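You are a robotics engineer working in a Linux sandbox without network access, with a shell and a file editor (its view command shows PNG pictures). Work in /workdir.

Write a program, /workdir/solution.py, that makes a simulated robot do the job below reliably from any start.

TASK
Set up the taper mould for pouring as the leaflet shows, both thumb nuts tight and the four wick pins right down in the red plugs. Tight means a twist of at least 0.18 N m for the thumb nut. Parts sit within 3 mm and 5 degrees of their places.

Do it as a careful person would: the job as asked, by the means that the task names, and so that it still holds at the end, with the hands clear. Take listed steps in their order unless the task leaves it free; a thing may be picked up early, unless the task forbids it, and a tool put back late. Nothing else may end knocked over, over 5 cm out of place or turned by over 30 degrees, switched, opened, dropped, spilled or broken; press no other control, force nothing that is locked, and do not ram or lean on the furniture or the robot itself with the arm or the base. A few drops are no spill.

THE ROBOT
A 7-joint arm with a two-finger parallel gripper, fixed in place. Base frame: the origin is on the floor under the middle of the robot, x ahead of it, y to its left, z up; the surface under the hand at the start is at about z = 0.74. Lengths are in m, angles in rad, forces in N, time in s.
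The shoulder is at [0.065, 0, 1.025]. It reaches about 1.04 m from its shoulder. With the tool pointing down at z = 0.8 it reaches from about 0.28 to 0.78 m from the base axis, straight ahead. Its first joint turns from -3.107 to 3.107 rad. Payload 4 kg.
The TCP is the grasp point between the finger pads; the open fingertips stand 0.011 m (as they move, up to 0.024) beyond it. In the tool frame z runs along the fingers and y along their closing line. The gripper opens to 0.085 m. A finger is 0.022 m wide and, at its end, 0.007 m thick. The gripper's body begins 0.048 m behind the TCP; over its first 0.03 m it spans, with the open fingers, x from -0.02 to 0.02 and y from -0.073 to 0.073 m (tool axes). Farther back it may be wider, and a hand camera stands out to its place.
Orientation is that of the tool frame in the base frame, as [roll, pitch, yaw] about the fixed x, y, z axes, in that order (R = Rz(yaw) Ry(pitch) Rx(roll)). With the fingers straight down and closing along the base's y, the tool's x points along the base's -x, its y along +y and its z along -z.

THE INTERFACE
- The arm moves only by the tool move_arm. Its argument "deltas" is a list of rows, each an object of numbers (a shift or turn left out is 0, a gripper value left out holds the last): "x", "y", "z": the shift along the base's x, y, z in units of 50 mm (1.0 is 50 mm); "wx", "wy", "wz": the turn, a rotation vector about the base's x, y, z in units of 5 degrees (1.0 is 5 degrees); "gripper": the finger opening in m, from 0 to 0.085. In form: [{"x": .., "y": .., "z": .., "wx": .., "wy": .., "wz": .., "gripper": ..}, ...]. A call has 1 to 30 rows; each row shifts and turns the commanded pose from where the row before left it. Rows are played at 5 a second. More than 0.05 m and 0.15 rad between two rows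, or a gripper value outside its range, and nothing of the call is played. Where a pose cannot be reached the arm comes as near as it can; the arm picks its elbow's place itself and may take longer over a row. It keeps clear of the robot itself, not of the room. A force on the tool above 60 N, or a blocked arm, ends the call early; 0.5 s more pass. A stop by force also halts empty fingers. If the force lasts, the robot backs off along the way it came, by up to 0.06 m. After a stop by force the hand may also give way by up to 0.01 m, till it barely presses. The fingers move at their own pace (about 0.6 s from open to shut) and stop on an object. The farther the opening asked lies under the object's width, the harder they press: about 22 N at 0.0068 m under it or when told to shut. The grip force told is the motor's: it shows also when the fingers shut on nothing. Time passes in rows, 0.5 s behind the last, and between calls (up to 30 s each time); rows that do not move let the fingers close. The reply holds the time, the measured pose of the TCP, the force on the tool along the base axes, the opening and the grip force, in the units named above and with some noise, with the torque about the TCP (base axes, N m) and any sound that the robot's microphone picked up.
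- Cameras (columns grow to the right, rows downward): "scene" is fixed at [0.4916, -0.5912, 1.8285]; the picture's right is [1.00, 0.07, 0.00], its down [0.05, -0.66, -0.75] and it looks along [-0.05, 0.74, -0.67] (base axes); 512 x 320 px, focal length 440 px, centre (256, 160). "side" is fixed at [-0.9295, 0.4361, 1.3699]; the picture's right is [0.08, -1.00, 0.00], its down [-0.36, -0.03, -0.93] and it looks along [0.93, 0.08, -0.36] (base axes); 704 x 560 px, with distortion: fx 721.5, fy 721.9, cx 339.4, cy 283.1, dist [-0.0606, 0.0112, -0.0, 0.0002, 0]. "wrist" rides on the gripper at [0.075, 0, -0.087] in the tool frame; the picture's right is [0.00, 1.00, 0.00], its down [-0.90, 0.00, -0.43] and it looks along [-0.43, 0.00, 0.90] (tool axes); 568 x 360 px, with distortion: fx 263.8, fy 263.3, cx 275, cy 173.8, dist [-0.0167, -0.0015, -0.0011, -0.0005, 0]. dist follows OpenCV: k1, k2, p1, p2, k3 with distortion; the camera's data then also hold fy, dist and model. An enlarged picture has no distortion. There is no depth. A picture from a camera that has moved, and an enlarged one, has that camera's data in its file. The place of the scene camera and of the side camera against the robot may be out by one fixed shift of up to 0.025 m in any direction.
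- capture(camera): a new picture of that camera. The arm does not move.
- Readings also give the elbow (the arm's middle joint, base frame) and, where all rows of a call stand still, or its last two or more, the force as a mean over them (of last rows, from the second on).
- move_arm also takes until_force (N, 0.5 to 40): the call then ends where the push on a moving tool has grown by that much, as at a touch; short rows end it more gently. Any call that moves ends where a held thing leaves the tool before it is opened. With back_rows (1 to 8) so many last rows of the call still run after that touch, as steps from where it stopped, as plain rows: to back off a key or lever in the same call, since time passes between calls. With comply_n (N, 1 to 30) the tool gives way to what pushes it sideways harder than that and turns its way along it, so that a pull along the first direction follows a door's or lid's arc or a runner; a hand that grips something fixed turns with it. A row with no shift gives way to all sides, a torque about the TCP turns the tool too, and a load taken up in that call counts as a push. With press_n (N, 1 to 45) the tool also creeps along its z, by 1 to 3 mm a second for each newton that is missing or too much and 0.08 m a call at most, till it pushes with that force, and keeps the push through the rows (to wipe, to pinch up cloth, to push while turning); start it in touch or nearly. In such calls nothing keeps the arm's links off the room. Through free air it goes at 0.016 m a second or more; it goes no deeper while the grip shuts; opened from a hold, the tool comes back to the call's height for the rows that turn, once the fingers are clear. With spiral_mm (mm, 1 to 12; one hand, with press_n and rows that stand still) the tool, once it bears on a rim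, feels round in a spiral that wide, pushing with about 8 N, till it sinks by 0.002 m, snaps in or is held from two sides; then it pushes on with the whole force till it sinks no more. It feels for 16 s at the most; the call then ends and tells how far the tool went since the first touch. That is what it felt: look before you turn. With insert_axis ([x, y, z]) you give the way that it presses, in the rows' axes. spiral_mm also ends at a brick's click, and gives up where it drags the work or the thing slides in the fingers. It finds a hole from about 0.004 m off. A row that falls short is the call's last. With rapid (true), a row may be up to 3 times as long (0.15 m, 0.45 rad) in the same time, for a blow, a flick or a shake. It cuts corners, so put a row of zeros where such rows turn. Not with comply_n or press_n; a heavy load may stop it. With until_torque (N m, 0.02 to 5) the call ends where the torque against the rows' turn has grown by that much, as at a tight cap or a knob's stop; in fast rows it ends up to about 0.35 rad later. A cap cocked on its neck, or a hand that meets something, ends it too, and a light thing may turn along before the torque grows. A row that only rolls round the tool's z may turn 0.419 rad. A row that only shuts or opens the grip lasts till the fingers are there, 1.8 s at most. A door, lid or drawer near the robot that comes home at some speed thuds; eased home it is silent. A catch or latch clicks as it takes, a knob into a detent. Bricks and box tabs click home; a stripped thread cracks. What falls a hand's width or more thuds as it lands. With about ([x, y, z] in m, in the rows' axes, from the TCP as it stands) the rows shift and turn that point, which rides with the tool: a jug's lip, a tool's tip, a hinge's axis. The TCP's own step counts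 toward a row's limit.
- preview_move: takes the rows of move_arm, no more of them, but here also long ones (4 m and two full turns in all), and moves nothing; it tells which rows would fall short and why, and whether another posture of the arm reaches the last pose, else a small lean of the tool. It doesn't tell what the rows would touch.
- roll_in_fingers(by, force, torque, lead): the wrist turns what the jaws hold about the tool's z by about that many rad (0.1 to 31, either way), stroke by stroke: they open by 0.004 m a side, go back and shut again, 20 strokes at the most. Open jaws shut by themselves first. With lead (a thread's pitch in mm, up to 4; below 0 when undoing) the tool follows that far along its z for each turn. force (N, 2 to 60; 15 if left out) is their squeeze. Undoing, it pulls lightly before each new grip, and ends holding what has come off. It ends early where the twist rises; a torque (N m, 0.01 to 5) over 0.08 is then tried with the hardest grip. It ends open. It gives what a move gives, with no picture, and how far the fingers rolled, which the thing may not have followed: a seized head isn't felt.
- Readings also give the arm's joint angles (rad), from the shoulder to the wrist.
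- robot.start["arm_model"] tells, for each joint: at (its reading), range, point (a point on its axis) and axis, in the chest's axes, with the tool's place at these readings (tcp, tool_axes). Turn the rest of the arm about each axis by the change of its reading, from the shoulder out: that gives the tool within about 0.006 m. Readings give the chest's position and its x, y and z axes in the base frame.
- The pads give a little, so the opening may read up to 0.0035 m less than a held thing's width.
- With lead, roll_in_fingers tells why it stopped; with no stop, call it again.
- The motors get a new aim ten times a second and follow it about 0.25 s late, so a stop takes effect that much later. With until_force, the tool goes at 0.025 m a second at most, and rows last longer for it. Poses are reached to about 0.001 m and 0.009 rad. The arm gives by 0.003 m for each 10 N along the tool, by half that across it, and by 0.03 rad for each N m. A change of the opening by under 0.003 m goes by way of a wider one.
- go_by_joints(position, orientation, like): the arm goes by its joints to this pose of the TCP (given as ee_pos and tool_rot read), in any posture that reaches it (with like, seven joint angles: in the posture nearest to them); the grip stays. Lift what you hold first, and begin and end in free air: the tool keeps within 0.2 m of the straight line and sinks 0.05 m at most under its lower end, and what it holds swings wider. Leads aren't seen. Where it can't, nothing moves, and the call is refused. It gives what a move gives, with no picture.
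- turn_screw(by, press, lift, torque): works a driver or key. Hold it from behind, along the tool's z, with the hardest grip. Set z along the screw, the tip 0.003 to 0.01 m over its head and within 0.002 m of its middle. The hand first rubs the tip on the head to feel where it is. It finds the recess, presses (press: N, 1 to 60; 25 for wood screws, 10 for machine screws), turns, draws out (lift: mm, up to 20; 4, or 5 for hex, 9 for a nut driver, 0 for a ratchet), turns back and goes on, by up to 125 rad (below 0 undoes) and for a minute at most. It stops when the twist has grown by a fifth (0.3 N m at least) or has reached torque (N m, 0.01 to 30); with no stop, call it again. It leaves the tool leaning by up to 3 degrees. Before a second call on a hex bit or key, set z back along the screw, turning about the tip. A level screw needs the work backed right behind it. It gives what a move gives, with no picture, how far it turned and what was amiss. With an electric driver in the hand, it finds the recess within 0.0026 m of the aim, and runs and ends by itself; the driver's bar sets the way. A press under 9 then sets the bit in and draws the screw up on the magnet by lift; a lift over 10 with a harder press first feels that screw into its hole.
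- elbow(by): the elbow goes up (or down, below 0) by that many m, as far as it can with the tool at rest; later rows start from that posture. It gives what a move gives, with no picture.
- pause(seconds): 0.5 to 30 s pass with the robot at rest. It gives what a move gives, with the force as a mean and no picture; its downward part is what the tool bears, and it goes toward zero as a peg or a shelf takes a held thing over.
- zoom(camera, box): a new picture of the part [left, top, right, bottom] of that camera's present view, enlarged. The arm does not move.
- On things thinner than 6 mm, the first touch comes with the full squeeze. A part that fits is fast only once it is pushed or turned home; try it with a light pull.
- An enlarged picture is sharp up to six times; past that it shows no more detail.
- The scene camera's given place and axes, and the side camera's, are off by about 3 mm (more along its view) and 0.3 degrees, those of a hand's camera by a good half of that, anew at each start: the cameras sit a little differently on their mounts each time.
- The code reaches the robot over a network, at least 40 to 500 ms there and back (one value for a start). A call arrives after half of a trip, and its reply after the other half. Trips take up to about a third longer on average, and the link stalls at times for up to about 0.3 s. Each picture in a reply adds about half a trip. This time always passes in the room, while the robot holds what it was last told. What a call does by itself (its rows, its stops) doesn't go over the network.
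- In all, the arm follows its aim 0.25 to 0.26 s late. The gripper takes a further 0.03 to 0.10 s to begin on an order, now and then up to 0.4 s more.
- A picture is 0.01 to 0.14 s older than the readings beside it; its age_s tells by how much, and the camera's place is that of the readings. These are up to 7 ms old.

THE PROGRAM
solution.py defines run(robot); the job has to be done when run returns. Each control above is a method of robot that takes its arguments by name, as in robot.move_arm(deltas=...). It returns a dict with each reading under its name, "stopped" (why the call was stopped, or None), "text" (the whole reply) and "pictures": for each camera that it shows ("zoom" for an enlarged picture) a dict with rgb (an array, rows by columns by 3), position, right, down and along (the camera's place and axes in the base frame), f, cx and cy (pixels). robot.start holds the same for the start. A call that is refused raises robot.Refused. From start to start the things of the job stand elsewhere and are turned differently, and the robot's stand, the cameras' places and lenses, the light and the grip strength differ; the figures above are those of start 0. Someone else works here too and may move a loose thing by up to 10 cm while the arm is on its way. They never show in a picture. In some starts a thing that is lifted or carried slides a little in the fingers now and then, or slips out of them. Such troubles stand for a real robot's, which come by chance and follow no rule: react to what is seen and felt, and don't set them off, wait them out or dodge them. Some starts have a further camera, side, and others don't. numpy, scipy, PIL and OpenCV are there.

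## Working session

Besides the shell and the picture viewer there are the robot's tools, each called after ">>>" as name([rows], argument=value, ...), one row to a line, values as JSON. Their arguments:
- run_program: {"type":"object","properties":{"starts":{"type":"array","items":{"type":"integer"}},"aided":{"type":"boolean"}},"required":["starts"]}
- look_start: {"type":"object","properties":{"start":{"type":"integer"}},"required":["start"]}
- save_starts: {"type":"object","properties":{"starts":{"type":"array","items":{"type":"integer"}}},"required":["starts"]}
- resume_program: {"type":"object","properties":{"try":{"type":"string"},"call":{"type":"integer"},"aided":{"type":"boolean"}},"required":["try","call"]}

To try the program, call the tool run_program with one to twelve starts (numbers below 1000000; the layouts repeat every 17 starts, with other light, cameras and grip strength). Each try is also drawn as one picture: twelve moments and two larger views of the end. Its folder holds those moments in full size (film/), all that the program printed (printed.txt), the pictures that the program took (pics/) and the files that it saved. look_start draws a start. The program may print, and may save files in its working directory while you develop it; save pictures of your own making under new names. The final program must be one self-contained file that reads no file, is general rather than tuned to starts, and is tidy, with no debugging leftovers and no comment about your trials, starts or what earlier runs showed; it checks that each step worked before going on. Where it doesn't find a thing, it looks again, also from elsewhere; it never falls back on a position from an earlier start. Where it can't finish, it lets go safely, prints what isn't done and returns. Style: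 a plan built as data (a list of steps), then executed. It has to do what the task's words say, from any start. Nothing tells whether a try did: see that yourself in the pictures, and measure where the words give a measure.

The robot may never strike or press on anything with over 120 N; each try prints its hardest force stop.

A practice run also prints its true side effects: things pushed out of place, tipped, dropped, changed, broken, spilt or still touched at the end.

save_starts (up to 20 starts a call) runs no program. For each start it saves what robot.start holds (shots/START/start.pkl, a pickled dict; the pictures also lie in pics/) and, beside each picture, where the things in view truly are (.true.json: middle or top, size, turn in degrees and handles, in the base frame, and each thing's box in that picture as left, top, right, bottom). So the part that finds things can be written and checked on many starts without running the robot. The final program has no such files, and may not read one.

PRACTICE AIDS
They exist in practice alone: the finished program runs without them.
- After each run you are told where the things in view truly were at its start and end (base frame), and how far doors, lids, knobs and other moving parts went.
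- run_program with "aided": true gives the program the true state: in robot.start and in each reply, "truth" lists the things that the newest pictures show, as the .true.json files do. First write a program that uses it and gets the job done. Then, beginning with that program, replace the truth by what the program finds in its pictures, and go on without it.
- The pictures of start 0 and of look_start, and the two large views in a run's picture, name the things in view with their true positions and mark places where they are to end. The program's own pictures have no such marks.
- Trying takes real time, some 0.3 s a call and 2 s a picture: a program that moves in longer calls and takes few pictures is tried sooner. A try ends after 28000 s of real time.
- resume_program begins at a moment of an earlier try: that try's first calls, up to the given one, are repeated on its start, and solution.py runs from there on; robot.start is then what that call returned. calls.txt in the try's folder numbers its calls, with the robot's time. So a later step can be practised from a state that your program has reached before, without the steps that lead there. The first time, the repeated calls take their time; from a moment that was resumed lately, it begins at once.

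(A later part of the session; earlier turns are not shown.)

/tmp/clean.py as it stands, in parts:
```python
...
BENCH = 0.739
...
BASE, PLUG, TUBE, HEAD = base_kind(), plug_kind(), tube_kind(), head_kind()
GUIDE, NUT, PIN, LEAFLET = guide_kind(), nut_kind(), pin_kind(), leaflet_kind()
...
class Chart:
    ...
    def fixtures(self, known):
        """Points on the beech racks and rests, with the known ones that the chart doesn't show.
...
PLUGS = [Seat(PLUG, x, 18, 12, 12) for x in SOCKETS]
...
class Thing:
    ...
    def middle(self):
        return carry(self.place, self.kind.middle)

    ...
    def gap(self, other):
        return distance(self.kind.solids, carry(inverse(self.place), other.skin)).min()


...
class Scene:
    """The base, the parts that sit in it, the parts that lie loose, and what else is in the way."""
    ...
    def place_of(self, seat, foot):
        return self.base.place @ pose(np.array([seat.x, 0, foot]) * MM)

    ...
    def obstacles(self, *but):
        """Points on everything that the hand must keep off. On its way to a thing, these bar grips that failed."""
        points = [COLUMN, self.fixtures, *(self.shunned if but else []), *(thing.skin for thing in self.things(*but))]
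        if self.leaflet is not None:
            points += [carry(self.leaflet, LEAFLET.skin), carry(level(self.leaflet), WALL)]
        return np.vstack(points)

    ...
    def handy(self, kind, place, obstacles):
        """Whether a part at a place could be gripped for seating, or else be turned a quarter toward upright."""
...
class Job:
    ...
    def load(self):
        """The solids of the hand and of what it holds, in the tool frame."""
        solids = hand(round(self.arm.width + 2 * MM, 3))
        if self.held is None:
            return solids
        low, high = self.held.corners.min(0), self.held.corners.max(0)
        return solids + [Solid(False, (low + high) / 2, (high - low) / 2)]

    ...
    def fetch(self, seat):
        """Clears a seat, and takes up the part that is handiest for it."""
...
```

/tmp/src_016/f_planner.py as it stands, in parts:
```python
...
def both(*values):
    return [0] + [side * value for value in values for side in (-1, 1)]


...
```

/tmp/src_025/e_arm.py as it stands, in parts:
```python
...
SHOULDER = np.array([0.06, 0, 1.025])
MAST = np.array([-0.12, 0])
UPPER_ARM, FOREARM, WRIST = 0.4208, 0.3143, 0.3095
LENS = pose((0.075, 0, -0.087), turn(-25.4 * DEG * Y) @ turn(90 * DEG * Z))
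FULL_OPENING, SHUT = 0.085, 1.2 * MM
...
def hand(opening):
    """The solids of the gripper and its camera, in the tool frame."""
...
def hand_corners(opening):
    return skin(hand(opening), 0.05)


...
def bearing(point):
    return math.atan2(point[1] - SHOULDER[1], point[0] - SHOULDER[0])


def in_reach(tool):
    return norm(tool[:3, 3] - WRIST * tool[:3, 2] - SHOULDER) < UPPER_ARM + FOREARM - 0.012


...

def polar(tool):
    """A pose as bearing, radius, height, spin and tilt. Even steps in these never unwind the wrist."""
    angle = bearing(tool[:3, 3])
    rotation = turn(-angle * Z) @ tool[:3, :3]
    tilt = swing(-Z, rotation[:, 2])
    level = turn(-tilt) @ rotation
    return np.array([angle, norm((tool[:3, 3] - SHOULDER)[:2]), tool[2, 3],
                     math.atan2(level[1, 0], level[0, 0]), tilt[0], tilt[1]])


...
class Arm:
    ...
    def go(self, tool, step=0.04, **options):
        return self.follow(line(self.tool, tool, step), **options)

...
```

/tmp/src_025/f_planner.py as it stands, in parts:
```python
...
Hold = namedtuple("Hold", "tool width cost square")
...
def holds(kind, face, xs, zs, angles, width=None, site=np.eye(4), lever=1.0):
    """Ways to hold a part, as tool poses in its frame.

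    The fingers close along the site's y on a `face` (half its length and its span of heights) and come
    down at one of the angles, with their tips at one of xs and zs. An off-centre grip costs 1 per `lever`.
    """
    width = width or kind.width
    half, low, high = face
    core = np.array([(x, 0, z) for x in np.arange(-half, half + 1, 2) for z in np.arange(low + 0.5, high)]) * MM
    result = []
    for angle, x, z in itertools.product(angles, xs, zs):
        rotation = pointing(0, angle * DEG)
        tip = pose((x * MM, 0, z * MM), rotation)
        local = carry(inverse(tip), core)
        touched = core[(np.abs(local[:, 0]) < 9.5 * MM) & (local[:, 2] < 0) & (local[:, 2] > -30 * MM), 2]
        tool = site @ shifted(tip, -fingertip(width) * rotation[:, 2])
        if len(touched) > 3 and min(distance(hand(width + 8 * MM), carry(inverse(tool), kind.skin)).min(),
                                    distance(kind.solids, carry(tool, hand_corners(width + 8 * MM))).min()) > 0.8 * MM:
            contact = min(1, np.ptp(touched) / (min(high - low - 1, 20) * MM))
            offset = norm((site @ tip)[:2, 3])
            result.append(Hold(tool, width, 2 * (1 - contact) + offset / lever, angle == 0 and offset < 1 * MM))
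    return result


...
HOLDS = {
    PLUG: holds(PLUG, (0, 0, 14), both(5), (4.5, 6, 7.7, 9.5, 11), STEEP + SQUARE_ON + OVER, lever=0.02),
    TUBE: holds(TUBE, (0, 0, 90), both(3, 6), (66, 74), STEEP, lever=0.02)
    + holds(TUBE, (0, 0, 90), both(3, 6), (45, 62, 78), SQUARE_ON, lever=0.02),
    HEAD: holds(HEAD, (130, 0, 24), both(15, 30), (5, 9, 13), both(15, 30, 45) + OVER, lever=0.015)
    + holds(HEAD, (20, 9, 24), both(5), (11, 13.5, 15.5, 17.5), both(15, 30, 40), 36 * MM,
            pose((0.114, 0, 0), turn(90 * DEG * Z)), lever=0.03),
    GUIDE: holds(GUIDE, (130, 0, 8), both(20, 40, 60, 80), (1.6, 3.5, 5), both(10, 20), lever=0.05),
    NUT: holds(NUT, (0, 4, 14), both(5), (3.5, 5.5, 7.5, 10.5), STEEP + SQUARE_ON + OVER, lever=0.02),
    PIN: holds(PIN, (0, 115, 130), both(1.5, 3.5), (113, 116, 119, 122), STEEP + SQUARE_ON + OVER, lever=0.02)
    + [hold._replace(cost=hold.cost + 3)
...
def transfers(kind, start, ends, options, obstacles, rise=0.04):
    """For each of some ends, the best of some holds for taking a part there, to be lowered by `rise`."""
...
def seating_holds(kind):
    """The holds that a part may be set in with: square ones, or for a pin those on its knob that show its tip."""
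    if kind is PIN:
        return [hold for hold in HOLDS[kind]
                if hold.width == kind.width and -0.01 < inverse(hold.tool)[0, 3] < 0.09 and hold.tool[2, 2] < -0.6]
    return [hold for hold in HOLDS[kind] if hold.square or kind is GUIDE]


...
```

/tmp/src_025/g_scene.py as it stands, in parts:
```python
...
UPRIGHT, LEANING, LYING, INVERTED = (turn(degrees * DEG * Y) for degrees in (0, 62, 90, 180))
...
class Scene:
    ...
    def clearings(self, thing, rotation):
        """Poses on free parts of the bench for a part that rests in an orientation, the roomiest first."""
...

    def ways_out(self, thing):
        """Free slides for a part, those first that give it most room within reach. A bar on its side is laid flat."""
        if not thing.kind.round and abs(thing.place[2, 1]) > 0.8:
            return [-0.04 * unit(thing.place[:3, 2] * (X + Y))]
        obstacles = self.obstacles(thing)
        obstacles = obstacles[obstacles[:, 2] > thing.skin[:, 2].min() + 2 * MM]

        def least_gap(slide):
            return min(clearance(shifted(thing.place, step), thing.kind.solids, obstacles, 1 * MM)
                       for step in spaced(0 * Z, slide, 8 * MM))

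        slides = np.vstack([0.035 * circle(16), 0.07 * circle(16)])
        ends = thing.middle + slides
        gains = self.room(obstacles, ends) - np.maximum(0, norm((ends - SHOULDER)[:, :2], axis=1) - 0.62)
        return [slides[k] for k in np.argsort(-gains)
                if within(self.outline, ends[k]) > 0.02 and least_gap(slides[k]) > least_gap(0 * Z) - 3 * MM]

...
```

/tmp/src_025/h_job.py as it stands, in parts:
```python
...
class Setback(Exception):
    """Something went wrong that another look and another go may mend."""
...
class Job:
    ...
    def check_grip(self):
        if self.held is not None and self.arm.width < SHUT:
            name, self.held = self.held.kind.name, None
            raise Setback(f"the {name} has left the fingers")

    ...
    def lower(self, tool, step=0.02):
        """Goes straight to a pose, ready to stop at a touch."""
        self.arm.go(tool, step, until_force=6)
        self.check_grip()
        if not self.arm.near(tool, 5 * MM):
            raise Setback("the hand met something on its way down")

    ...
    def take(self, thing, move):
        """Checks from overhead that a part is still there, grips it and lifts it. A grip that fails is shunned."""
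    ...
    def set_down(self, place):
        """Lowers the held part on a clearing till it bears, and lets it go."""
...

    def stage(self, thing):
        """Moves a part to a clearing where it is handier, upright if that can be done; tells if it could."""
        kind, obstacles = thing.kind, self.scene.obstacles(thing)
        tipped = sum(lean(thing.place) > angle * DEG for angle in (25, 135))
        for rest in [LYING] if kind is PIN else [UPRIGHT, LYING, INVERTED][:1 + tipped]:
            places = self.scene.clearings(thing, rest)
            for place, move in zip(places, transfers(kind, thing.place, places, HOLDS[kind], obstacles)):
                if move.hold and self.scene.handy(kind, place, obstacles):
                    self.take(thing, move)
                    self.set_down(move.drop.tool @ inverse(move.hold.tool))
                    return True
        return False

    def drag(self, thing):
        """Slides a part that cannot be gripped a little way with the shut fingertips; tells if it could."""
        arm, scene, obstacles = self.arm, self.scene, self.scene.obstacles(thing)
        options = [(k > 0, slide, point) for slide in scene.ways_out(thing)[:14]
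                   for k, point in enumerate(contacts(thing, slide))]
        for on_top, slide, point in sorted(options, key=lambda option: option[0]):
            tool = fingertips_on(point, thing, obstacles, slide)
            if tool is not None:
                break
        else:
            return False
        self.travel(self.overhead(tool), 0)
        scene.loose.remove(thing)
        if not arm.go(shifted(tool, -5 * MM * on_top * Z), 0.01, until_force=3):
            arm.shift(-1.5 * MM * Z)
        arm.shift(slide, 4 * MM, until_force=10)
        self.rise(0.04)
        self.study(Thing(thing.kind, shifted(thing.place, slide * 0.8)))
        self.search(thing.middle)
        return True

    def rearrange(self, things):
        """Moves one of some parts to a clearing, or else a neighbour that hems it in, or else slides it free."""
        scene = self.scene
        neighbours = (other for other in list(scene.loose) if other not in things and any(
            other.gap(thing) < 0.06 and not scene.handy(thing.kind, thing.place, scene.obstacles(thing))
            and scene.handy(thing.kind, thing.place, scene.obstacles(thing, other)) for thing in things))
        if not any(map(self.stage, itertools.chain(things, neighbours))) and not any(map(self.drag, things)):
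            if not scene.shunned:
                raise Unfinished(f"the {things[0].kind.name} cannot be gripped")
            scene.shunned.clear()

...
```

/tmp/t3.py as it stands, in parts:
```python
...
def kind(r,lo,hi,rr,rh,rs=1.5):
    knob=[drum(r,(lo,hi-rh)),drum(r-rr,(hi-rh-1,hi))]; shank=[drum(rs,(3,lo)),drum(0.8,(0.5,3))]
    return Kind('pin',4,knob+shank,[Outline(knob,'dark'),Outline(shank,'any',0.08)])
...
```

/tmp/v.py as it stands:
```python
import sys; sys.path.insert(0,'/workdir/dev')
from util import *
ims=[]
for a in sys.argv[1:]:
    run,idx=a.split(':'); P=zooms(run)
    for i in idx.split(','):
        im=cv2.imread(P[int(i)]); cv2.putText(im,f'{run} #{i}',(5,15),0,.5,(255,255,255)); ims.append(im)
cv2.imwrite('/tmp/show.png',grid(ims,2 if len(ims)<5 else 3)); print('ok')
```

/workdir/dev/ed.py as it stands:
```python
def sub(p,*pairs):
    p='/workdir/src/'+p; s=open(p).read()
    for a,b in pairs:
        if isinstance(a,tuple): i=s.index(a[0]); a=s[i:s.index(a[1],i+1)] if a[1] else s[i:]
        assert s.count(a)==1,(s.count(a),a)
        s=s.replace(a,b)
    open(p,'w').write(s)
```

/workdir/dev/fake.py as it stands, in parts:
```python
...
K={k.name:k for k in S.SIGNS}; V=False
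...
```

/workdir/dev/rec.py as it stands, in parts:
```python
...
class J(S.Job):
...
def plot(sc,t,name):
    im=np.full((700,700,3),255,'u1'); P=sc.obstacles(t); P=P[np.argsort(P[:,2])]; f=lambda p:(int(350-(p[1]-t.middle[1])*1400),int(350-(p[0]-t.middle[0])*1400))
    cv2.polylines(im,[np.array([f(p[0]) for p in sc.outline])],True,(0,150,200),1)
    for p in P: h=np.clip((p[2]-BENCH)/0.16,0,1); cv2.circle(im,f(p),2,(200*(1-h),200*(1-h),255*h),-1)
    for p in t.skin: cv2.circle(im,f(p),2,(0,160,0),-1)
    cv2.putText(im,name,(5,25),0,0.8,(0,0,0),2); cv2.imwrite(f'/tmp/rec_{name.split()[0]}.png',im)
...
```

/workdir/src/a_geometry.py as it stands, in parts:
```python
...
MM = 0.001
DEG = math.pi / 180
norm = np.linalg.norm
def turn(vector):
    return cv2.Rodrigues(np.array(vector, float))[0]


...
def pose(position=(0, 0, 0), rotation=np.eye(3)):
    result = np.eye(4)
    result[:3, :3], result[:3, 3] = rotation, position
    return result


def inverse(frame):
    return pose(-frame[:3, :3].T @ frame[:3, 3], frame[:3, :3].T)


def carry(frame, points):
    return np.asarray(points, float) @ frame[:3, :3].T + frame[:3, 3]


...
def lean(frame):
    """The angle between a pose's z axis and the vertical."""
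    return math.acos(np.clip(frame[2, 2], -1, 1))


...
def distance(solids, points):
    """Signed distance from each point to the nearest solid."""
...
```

```bash
cd /workdir; for s in 143 151; do grep -n -B9 -A3 "met something" runs/025_start$s/trace.txt | cut -c1-220; done; grep -n -B6 -A1 "not as it was seen" runs/025_start{142,145,146,147}/trace.txt | cut -d/ -f2- | cut -c10-200
```

```text
136-> approach ('plug', -69)
137-   #120 t299 move[19]  p [ 536.9  365.9  943.5] F [ 0.7  0.6 -0.1] w28.2 j2 0.8 j3 0.0 j7 -0.6 
138-> check_mould
139-     fit base pics [121] q0.98 d [ 0.0 -0.2  0.0] rot [ 0.0  0.0  0.0] foot0.0 err [-0.3  0.3  0.1] i26
140-> set_in ('plug', -69)
141-> look_in_hand
142-     fit plug pics [122] q0.94 d [-0.4  0.4 -0.1] rot [-0.1  0.0 -0.0] foot172.4 err [-0.7  0.5 -1.4] i27
143-   #123 t302 move[6]  p [ 535.4  369.1  947.3] F [ 0.1  0.7  0.7] w28.2 j2 0.8 j3 0.0 j7 -0.6 
144-   #124 t309 move[9] {'until_force': 6} p [ 534.1  372.8  795.9] F [-0.1  0.4 -0.2] w28.2 j2 0.9 j3 0.0 j7 -0.6 
145:!! Setback the hand met something on its way down
146-> recover
147-   #125 t312 move[5] {'until_force': 20} p [ 533.2  371.1  847.6] F [-1.4 -0.3 -0.2] w28.2 j2 0.9 j3 0.0 j7 -0.6 
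148-> put_away
341-> fetch ('tube', 69)
342-> stage ('tube', [550.0, 185.0, 752.0], 90)
343-> take ('tube', [550.0, 185.0, 752.0], 90) cost 11.9 tilt 30/60 open 44
344-   #270 t676 move[10]  p [ 508.8  161.1  992.5] F [ 0.4  0.3 -0.1] w43.2 j2 0.3 j3 -0.2 j7 0.1 
345-     fit tube pics [272] q0.98 d [-0.1 -0.1 -1.4] rot [ 0.0 -0.0 -0.1] foot11.7 err [-0.3 -0.4 -2.1] i84
346-     fit tube pics [272] q0.97 d [ 0.0  0.0 -0.0] rot [ 0.0 -0.0  0.0] foot12.6 err [-0.3 -0.4 -1.2] i85
347-     fit tube pics [272] q0.97 d [ 0.0 -0.0 -0.5] rot [ 0.0 -0.0 -0.0] foot12.0 err [-0.3 -0.4 -1.8] i86
348-   #273 t681 move[12]  p [ 571.7  184.7  940.8] F [ 0.1 -0.7  0.7] w43.2 j2 1.1 j3 -0.0 j7 -0.2 
349-   #274 t682 move[8] {'until_force': 6} p [ 571.7  184.7  940.9] F [-1.1  0.3  0.8] w43.2 j2 1.1 j3 -0.0 j7 -0.2 
350:!! Setback the hand met something on its way down
351-> recover
352-   #275 t683 move[4] {'until_force': 20} p [ 571.1  182.9  954.5] F [ 0.1 -0.2 -0.1] w43.2 j2 1.1 j3 -0.1 j7 -0.2 
353-> inspect
142/trace.txt-84-     fit plug pics [88] q0.97 d [-0.0 -0.0  0.0] rot [-0.0  0.0 -0.0] foot-0.5 err [-0.3 -0.2 -1.3] i11
142/trace.txt-85-     fit plug pics [88] q0.97 d [ 0.0  0.0  0.1] rot [-0.0  0.2  0.0] foot-0.4 err [-0.2 -0.2 -1.2] i12
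142/trace.txt-86-   #89 t241 move[8] {'until_force': 6} p [ 524.5   52.3  810.9] F [ 0.6  1.0 -0.4] w46.1 j2 0.7 j3 -0.0 j7 0.1 
142/trace.txt-87-     fit plug pics [88, 90] q0.48 d [ 0.0  0.0  0.2] rot [-0.1  0.2  0.0] foot-0.3 err [60.8 14.8 -1.2] i13
142/trace.txt-88-     fit plug pics [88, 90] q0.48 d [-0.0 -0.0  0.0] rot [-0.0  0.0 -0.0] foot-0.5 err [60.7 14.8 -1.3] i14
142/trace.txt-89-     fit plug pics [90] q0.00 d [ 0.0  0.0  0.0] rot [ 0.0  0.0  0.0] foot-0.5 err [60.7 14.8 -1.3] i15
142/trace.txt:90:!! Setback the plug is not as it was seen
142/trace.txt-91-> recover

145/trace.txt-939-> fetch ('pin', -69)
145/trace.txt-940-> take ('pin', [611.0, 252.0, 867.0], 1) cost 0.7 tilt 1/0 open 31
145/trace.txt-941-   #701 t1909 move[11]  p [ 611.5  250.6  936.0] F [-0.8  0.6  0.4] w30.6 j2 0.8 j3 0.3 j7 -0.0 
145/trace.txt-942-     fit pin pics [703] q0.47 d [-0.7 -0.2  0.5] rot [ 0.4  0.1 -0.0] foot6.3 err [-4.9 -0.2 -1.4] i230
145/trace.txt-943-     fit pin pics [703] q0.43 d [ 0.0  0.1  0.0] rot [ 0.0  0.0  0.0] foot6.5 err [-3.9 -0.3 -1.1] i231
145/trace.txt-944-     fit pin pics [703] q0.43 d [ 0.0 -0.1  0.1] rot [ 0.4  0.1 -0.0] foot6.6 err [-3.9  0.0 -1.1] i232
145/trace.txt:945:!! Setback the pin is not as it was seen
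145/trace.txt-946-> recover

146/trace.txt-148-     fit plug pics [126] q0.96 d [-0.1  0.0  0.0] rot [-0.0  0.0 -0.0] foot-0.5 err [-0.8  0.0 -1.3] i31
146/trace.txt-149-     fit plug pics [126] q0.96 d [ 0.0 -0.0  0.2] rot [-0.2  0.3  0.0] foot-0.3 err [-0.7  0.0 -1.1] i32
146/trace.txt-150-   #127 t287 move[8] {'until_force': 6} p [ 437.2   32.5  811.6] F [ 0.1  0.6  0.3] w46.9 j2 0.5 j3 0.0 j7 -0.1 
146/trace.txt-151-     fit plug pics [126, 128] q0.47 d [ 0.1 -0.0  0.3] rot [-0.2  0.3  0.0] foot-0.2 err [-55.7  82.0  -1.1] i33
146/trace.txt-152-     fit plug pics [126, 128] q0.47 d [-0.1  0.0  0.0] rot [-0.0  0.0 -0.0] foot-0.5 err [-55.8  82.0  -1.3] i34
146/trace.txt-153-     fit plug pics [128] q0.00 d [ 0.0  0.0  0.0] rot [ 0.0  0.0  0.0] foot-0.5 err [-55.8  82.0  -1.3] i35
146/trace.txt:154:!! Setback the plug is not as it was seen
146/trace.txt-155-> recover

147/trace.txt-49-     fit plug pics [65] q0.98 d [ 0.0  0.0 -0.0] rot [-0.0 -0.0 -0.0] foot-0.5 err [-0.8  0.7 -1.4] i1
147/trace.txt-50-     fit plug pics [65] q0.98 d [ 0.0 -0.0  0.0] rot [-0.1 -0.1  0.0] foot-0.5 err [-0.8  0.7 -1.3] i2
147/trace.txt-51-   #66 t159 move[7] {'until_force': 6} p [  54.0  587.0  811.4] F [-0.4  1.4  0.4] w47.1 j2 0.9 j3 0.1 j7 0.1 
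147/trace.txt-52-     fit plug pics [65, 67] q0.49 d [ 0.0  0.0  0.0] rot [-0.1 -0.1  0.0] foot-0.5 err [-57.8  29.7  -1.3] i3
147/trace.txt-53-     fit plug pics [65, 67] q0.49 d [-0.0 -0.0 -0.0] rot [-0.0 -0.0 -0.0] foot-0.5 err [-57.8  29.7  -1.4] i4
147/trace.txt-54-     fit plug pics [67] q0.00 d [ 0.0  0.0  0.0] rot [ 0.0  0.0  0.0] foot-0.5 err [-57.8  29.7  -1.4] i5
147/trace.txt:55:!! Setback the plug is not as it was seen
147/trace.txt-56-> recover
```

```bash
cd /workdir/dev; cat > /tmp/t141.py <<'EOF'
import sys; sys.path.insert(0,'/workdir/dev')
from rec import *
W=pickle.load(open('/workdir/runs/025_start141/scene.pkl','rb'))
sc=Scene.__new__(Scene); sc.base=Thing(BASE,W['base']); sc.seated={}; sc.loose=[Thing(K[k],p) for k,p in W['things']]; sc.outline=W['outline']; sc.leaflet=W['leaflet']; sc.fixtures=W['fixtures']; sc.spots=W['spots']; sc.shunned=[]
pl=sorted([t for t in sc.loose if t.kind is PLUG],key=lambda t:t.middle[1])
for t,q in zip(pl[:3],PLUGS): sc.loose.remove(t); sc.seated[q]=Thing(PLUG,sc.place_of(q,q.home))
t=pl[3]; t.place=pose((0.577,0.530,BENCH))
plot(sc,t,'141 x')
print('handy',sc.handy(PLUG,t.place,sc.obstacles(t)))
near=[o for o in sc.loose if o is not t and o.gap(t)<0.09]
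for o in near: print(o.kind.name,o.middle,o.gap(t),sc.handy(PLUG,t.place,sc.obstacles(t,o)))
print('all',sc.handy(PLUG,t.place,sc.obstacles(t,*near)))
j=J(sc)
try: j.fetch(PLUGS[3])
except Unfinished as e: print(e)
print(j.acts)
EOF
python3 /tmp/t141.py
```

```text
handy False
head [ 0.64  0.45  0.74] 0.01822340194336771 False
tube [ 0.55  0.49  0.79] 0.018666538758902274 False
tube [ 0.61  0.43  0.77] 0.07338362381556296 False
all False
['drag 70 p15', 'take plug 2.8 0/0 w29']
```

```bash
cd /workdir/dev; cat >> /tmp/t141.py <<'EOF'
t.place=pose((0.577,0.530,BENCH))
print(len(sc.fixtures), sc.fixtures[norm(sc.fixtures[:,:2]-t.middle[:2],axis=1)<0.04].round(3)[:40].tolist())
EOF
python3 /tmp/t141.py | tail -1; cd /workdir; ls runs/025_start141/pics | wc -l; python3 /tmp/v.py 025_start141:312,314,316,318; ls -la /tmp/show.png
```

```text
6116 [[0.56, 0.494, 0.749]]
498
ok
-rw-r--r-- 1 agent agent 829346 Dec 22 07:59 /tmp/show.png
```

View /tmp/show.png

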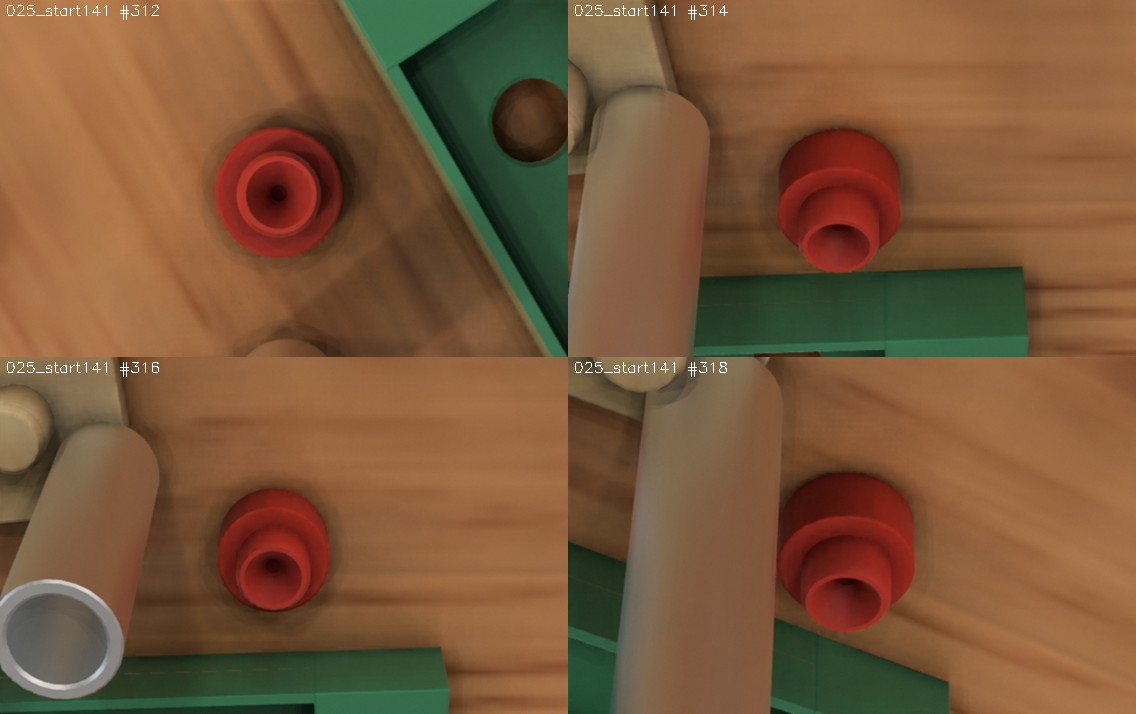

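View /tmp/rec_141.png

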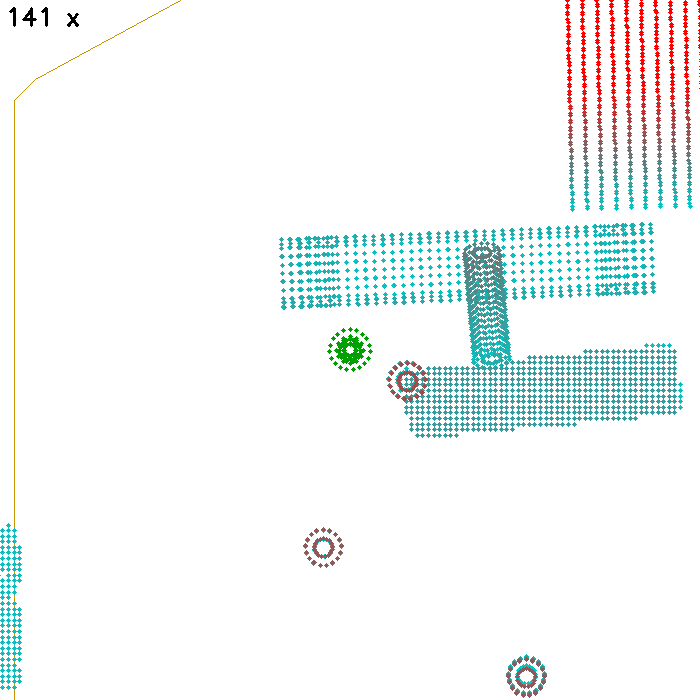

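```bash
cd /workdir/dev; cat > /tmp/e1.py <<'EOF'
import sys; sys.path.insert(0,'/workdir/dev')
from ed import sub
sub('e_arm.py',
(('def in_reach(tool):','def polar(tool):'),'''def posture(tool):
    """The span from shoulder to wrist that a pose needs, and its joint angles with the elbow up."""
    wrist = tool[:3, 3] - WRIST * tool[:3, 2]
    reach = wrist - SHOULDER
    span = norm(reach)
    elbow = math.acos(np.clip((span ** 2 - UPPER_ARM ** 2 - FOREARM ** 2) / (2 * UPPER_ARM * FOREARM), -1, 1))
    shoulder = math.acos(reach[2] / span) - math.atan2(FOREARM * math.sin(elbow), UPPER_ARM + FOREARM * math.cos(elbow))
    last = (turn(bearing(wrist) * Z) @ turn((shoulder + elbow) * Y)).T @ tool[:3, :3] @ turn(math.pi * Z)
    return span, [bearing(wrist), shoulder, 0.0, elbow, -math.atan2(last[1, 2], last[0, 2]),
                  math.acos(np.clip(last[2, 2], -1, 1)), -math.atan2(last[2, 1], -last[2, 0])]


def in_reach(tool):
    """Whether the arm is long enough for a pose, and its wrist bends far enough."""
    span, angles = posture(tool)
    return span < LONGEST_SPAN and angles[5] < SHARPEST_BEND


def joints(tool):
    """The joint angles for a pose; None if it is out of easy reach."""
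    span, angles = posture(tool)
    free = norm((tool[:3, 3] - WRIST * tool[:3, 2])[:2] - MAST) > 0.3 and abs(angles[4]) < 1.5 and abs(angles[6]) < 2.8
    return angles if free and 0.3 < span < LONGEST_SPAN and 0.15 < angles[5] < SHARPEST_BEND else None


'''),
('LENS = pose((0.075','LONGEST_SPAN, SHARPEST_BEND = UPPER_ARM + FOREARM - 0.012, 1.95\nLENS = pose((0.075'))
sub('f_planner.py',
('''An off-centre grip costs 1 per `lever`.
''','''An off-centre grip costs 1 per `lever`,
    and a shallow one much more, as a part squeezes out from between the very tips.
'''),
(('        touched = core[','        tool = site'),'''        inside = np.minimum(-local[:, 2], 11 * MM - np.abs(local[:, 0])) * (local[:, 2] > -30 * MM)
        touched, bite = core[inside > 0.5 * MM, 2], min(1, inside.max() / min(5.5 * MM, width / 2))
'''),
(('        if len(touched) > 3 and min(','    return result'),'''        if bite > 0.5 and min(distance(hand(width + 8 * MM), carry(inverse(tool), kind.skin)).min(),
                              distance(kind.solids, carry(tool, hand_corners(width + 8 * MM))).min()) > 0.8 * MM:
            contact = min(1, np.ptp(touched) / (min(high - low - 1, 20) * MM))
            offset = norm((site @ tip)[:2, 3])
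            cost = 2 * (1 - contact) + 6 * (1 - bite) + offset / lever
            result.append(Hold(tool, width, cost, angle == 0 and offset < 1 * MM))
'''),
('(1.6, 3.5, 5), both(10, 20)','(1.6, 2.6, 3.6), both(10, 20)'),
('(4.5, 6, 7.7, 9.5, 11)','(4.5, 6, 7.7, 9.2, 10.5)'),
('both(1.5, 3.5), (113','both(1.5, 3, 4.2), (113'))
sub('g_scene.py',
('''    def ways_out(self, thing):''','''    def staging(self, thing, *but):
        """A way to take a part to a clearing where it is handier, upright if that can be done; or None."""
        kind, obstacles = thing.kind, self.obstacles(thing, *but)
        tipped = sum(lean(thing.place) > angle * DEG for angle in (25, 135))
        for rest in [LYING] if kind is PIN else [UPRIGHT, LYING, INVERTED][:1 + tipped]:
            places = self.clearings(thing, rest)
            for place, move in zip(places, transfers(kind, thing.place, places, HOLDS[kind], obstacles)):
                if move.hold and self.handy(kind, place, obstacles):
                    return move
        return None

    def hemming(self, things):
        """The loose neighbours that keep one of some parts from being moved; first those that do so alone."""
        for thing in things:
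            near = [other for other in self.loose if other not in things and other.gap(thing) < 0.06]
            if near and self.staging(thing, *near):
                yield from sorted(near, key=lambda other: (not self.staging(thing, other), other.gap(thing)))

    def ways_out(self, thing):'''))
sub('h_job.py',
(('    def stage(self, thing):','    def drag(self'),'''    def stage(self, thing):
        """Moves a part to a clearing where it is handier; tells if it could."""
        move = self.scene.staging(thing)
        if move:
            self.take(thing, move)
            self.set_down(move.drop.tool @ inverse(move.hold.tool))
        return bool(move)

'''),
(('        neighbours = (other for other','            if not scene.shunned'),'''        if not any(map(self.stage, itertools.chain(things, scene.hemming(things)))) and not any(map(self.drag, things)):
'''),
(('        self.arm.go(tool, step, until_force=6)\n        self.check_grip()','            raise Setback("the hand met'),'''        ran = self.arm.go(tool, step, until_force=6)
        self.check_grip()
        if not self.arm.near(tool, (9 if ran else 5) * MM):
'''))
EOF
python3 /tmp/e1.py; ./build.sh; cat > /tmp/t.py <<'EOF'
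import sys; sys.path.insert(0,'/workdir/dev')
from rec import *
for k,h in HOLDS.items(): print(k.name,len(h),len(seating_holds(k)),[round(x.cost,1) for x in seating_holds(k)][:12])
EOF
python3 /tmp/t.py; python3 /tmp/t141.py | head -6
```

```text
2178 solution.py
plug 196 5 [np.float64(0.8), np.float64(0.9), np.float64(1.2), np.float64(2.8), np.float64(4.4)]
tube 98 2 [np.float64(0.0), np.float64(0.5)]
head 225 3 [np.float64(0.3), np.float64(0.7), np.float64(1.1)]
guide 135 135 [np.float64(0.6), np.float64(1.5), np.float64(2.9), np.float64(1.0), np.float64(1.9), np.float64(3.3), np.float64(1.0), np.float64(1.9), np.float64(3.3), np.float64(1.4), np.float64(2.3), np.float64(3.7)]
nut 130 4 [np.float64(0.0), np.float64(0.4), np.float64(0.9), np.float64(4.3)]
pin 476 108 [np.float64(0.0), np.float64(0.1), np.float64(0.6), np.float64(1.0), np.float64(0.1), np.float64(0.2), np.float64(0.6), np.float64(1.1), np.float64(0.1), np.float64(0.2), np.float64(0.6), np.float64(1.1)]
handy False
head [ 0.64  0.45  0.74] 0.01822340194336771 False
tube [ 0.55  0.49  0.79] 0.018666538758902274 False
tube [ 0.61  0.43  0.77] 0.07338362381556296 False
all False
['take tube 0.0 1/0 w26', 'down l0', 'take plug 2.6 15/15 w29', 'down l0', 'take plug 3.1 0/0 w29']
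```

```bash
cd /workdir; ls; ls dev src; wc -l src/*.py; cat dev/build.sh
```

```text
dev
pics
runs
shots
solution.py
src
start0
dev:
build.sh
collect1.py
collect2.py
dims.py
dims2.py
drop.py
drops.txt
ed.py
exp.py
exp1.py
exp2.py
exp3.py
fake.py
leaf.py
lib0.py
lint.py
meas.py
mont.py
mount1.pkl
mount10.pkl
pinset.py
rebias.py
rec.py
show.py
showc.py
slots
sol.py
stat.py
tfind.py
tplan.py
trace.py
tstudy.py
util.py
vfit.py
vmask.py
w0.pkl
w1.pkl
w10.pkl
w11.pkl
w12.pkl
w13.pkl
w14.pkl
w15.pkl
w16.pkl
w2.pkl
w3.pkl
w4.pkl
w5.pkl
w6.pkl
w7.pkl
w8.pkl
w9.pkl

src:
a_geometry.py
b_parts.py
c_vision.py
d_finder.py
e_arm.py
f_planner.py
g_scene.py
h_job.py
   162 src/a_geometry.py
   109 src/b_parts.py
   238 src/c_vision.py
   253 src/d_finder.py
   222 src/e_arm.py
   243 src/f_planner.py
   254 src/g_scene.py
   594 src/h_job.py
  2075 total
#!/bin/bash
cd /workdir; cat src/*.py > /tmp/clean.py; python3 dev/lint.py /tmp/clean.py | grep -v "unused local"
if [ "$1" = final ]; then cat src/*.py > solution.py; else cat src/*.py dev/trace.py $1 > solution.py; fi
python3 -c "import ast;ast.parse(open('/workdir/solution.py').read())"; wc -l solution.py
```

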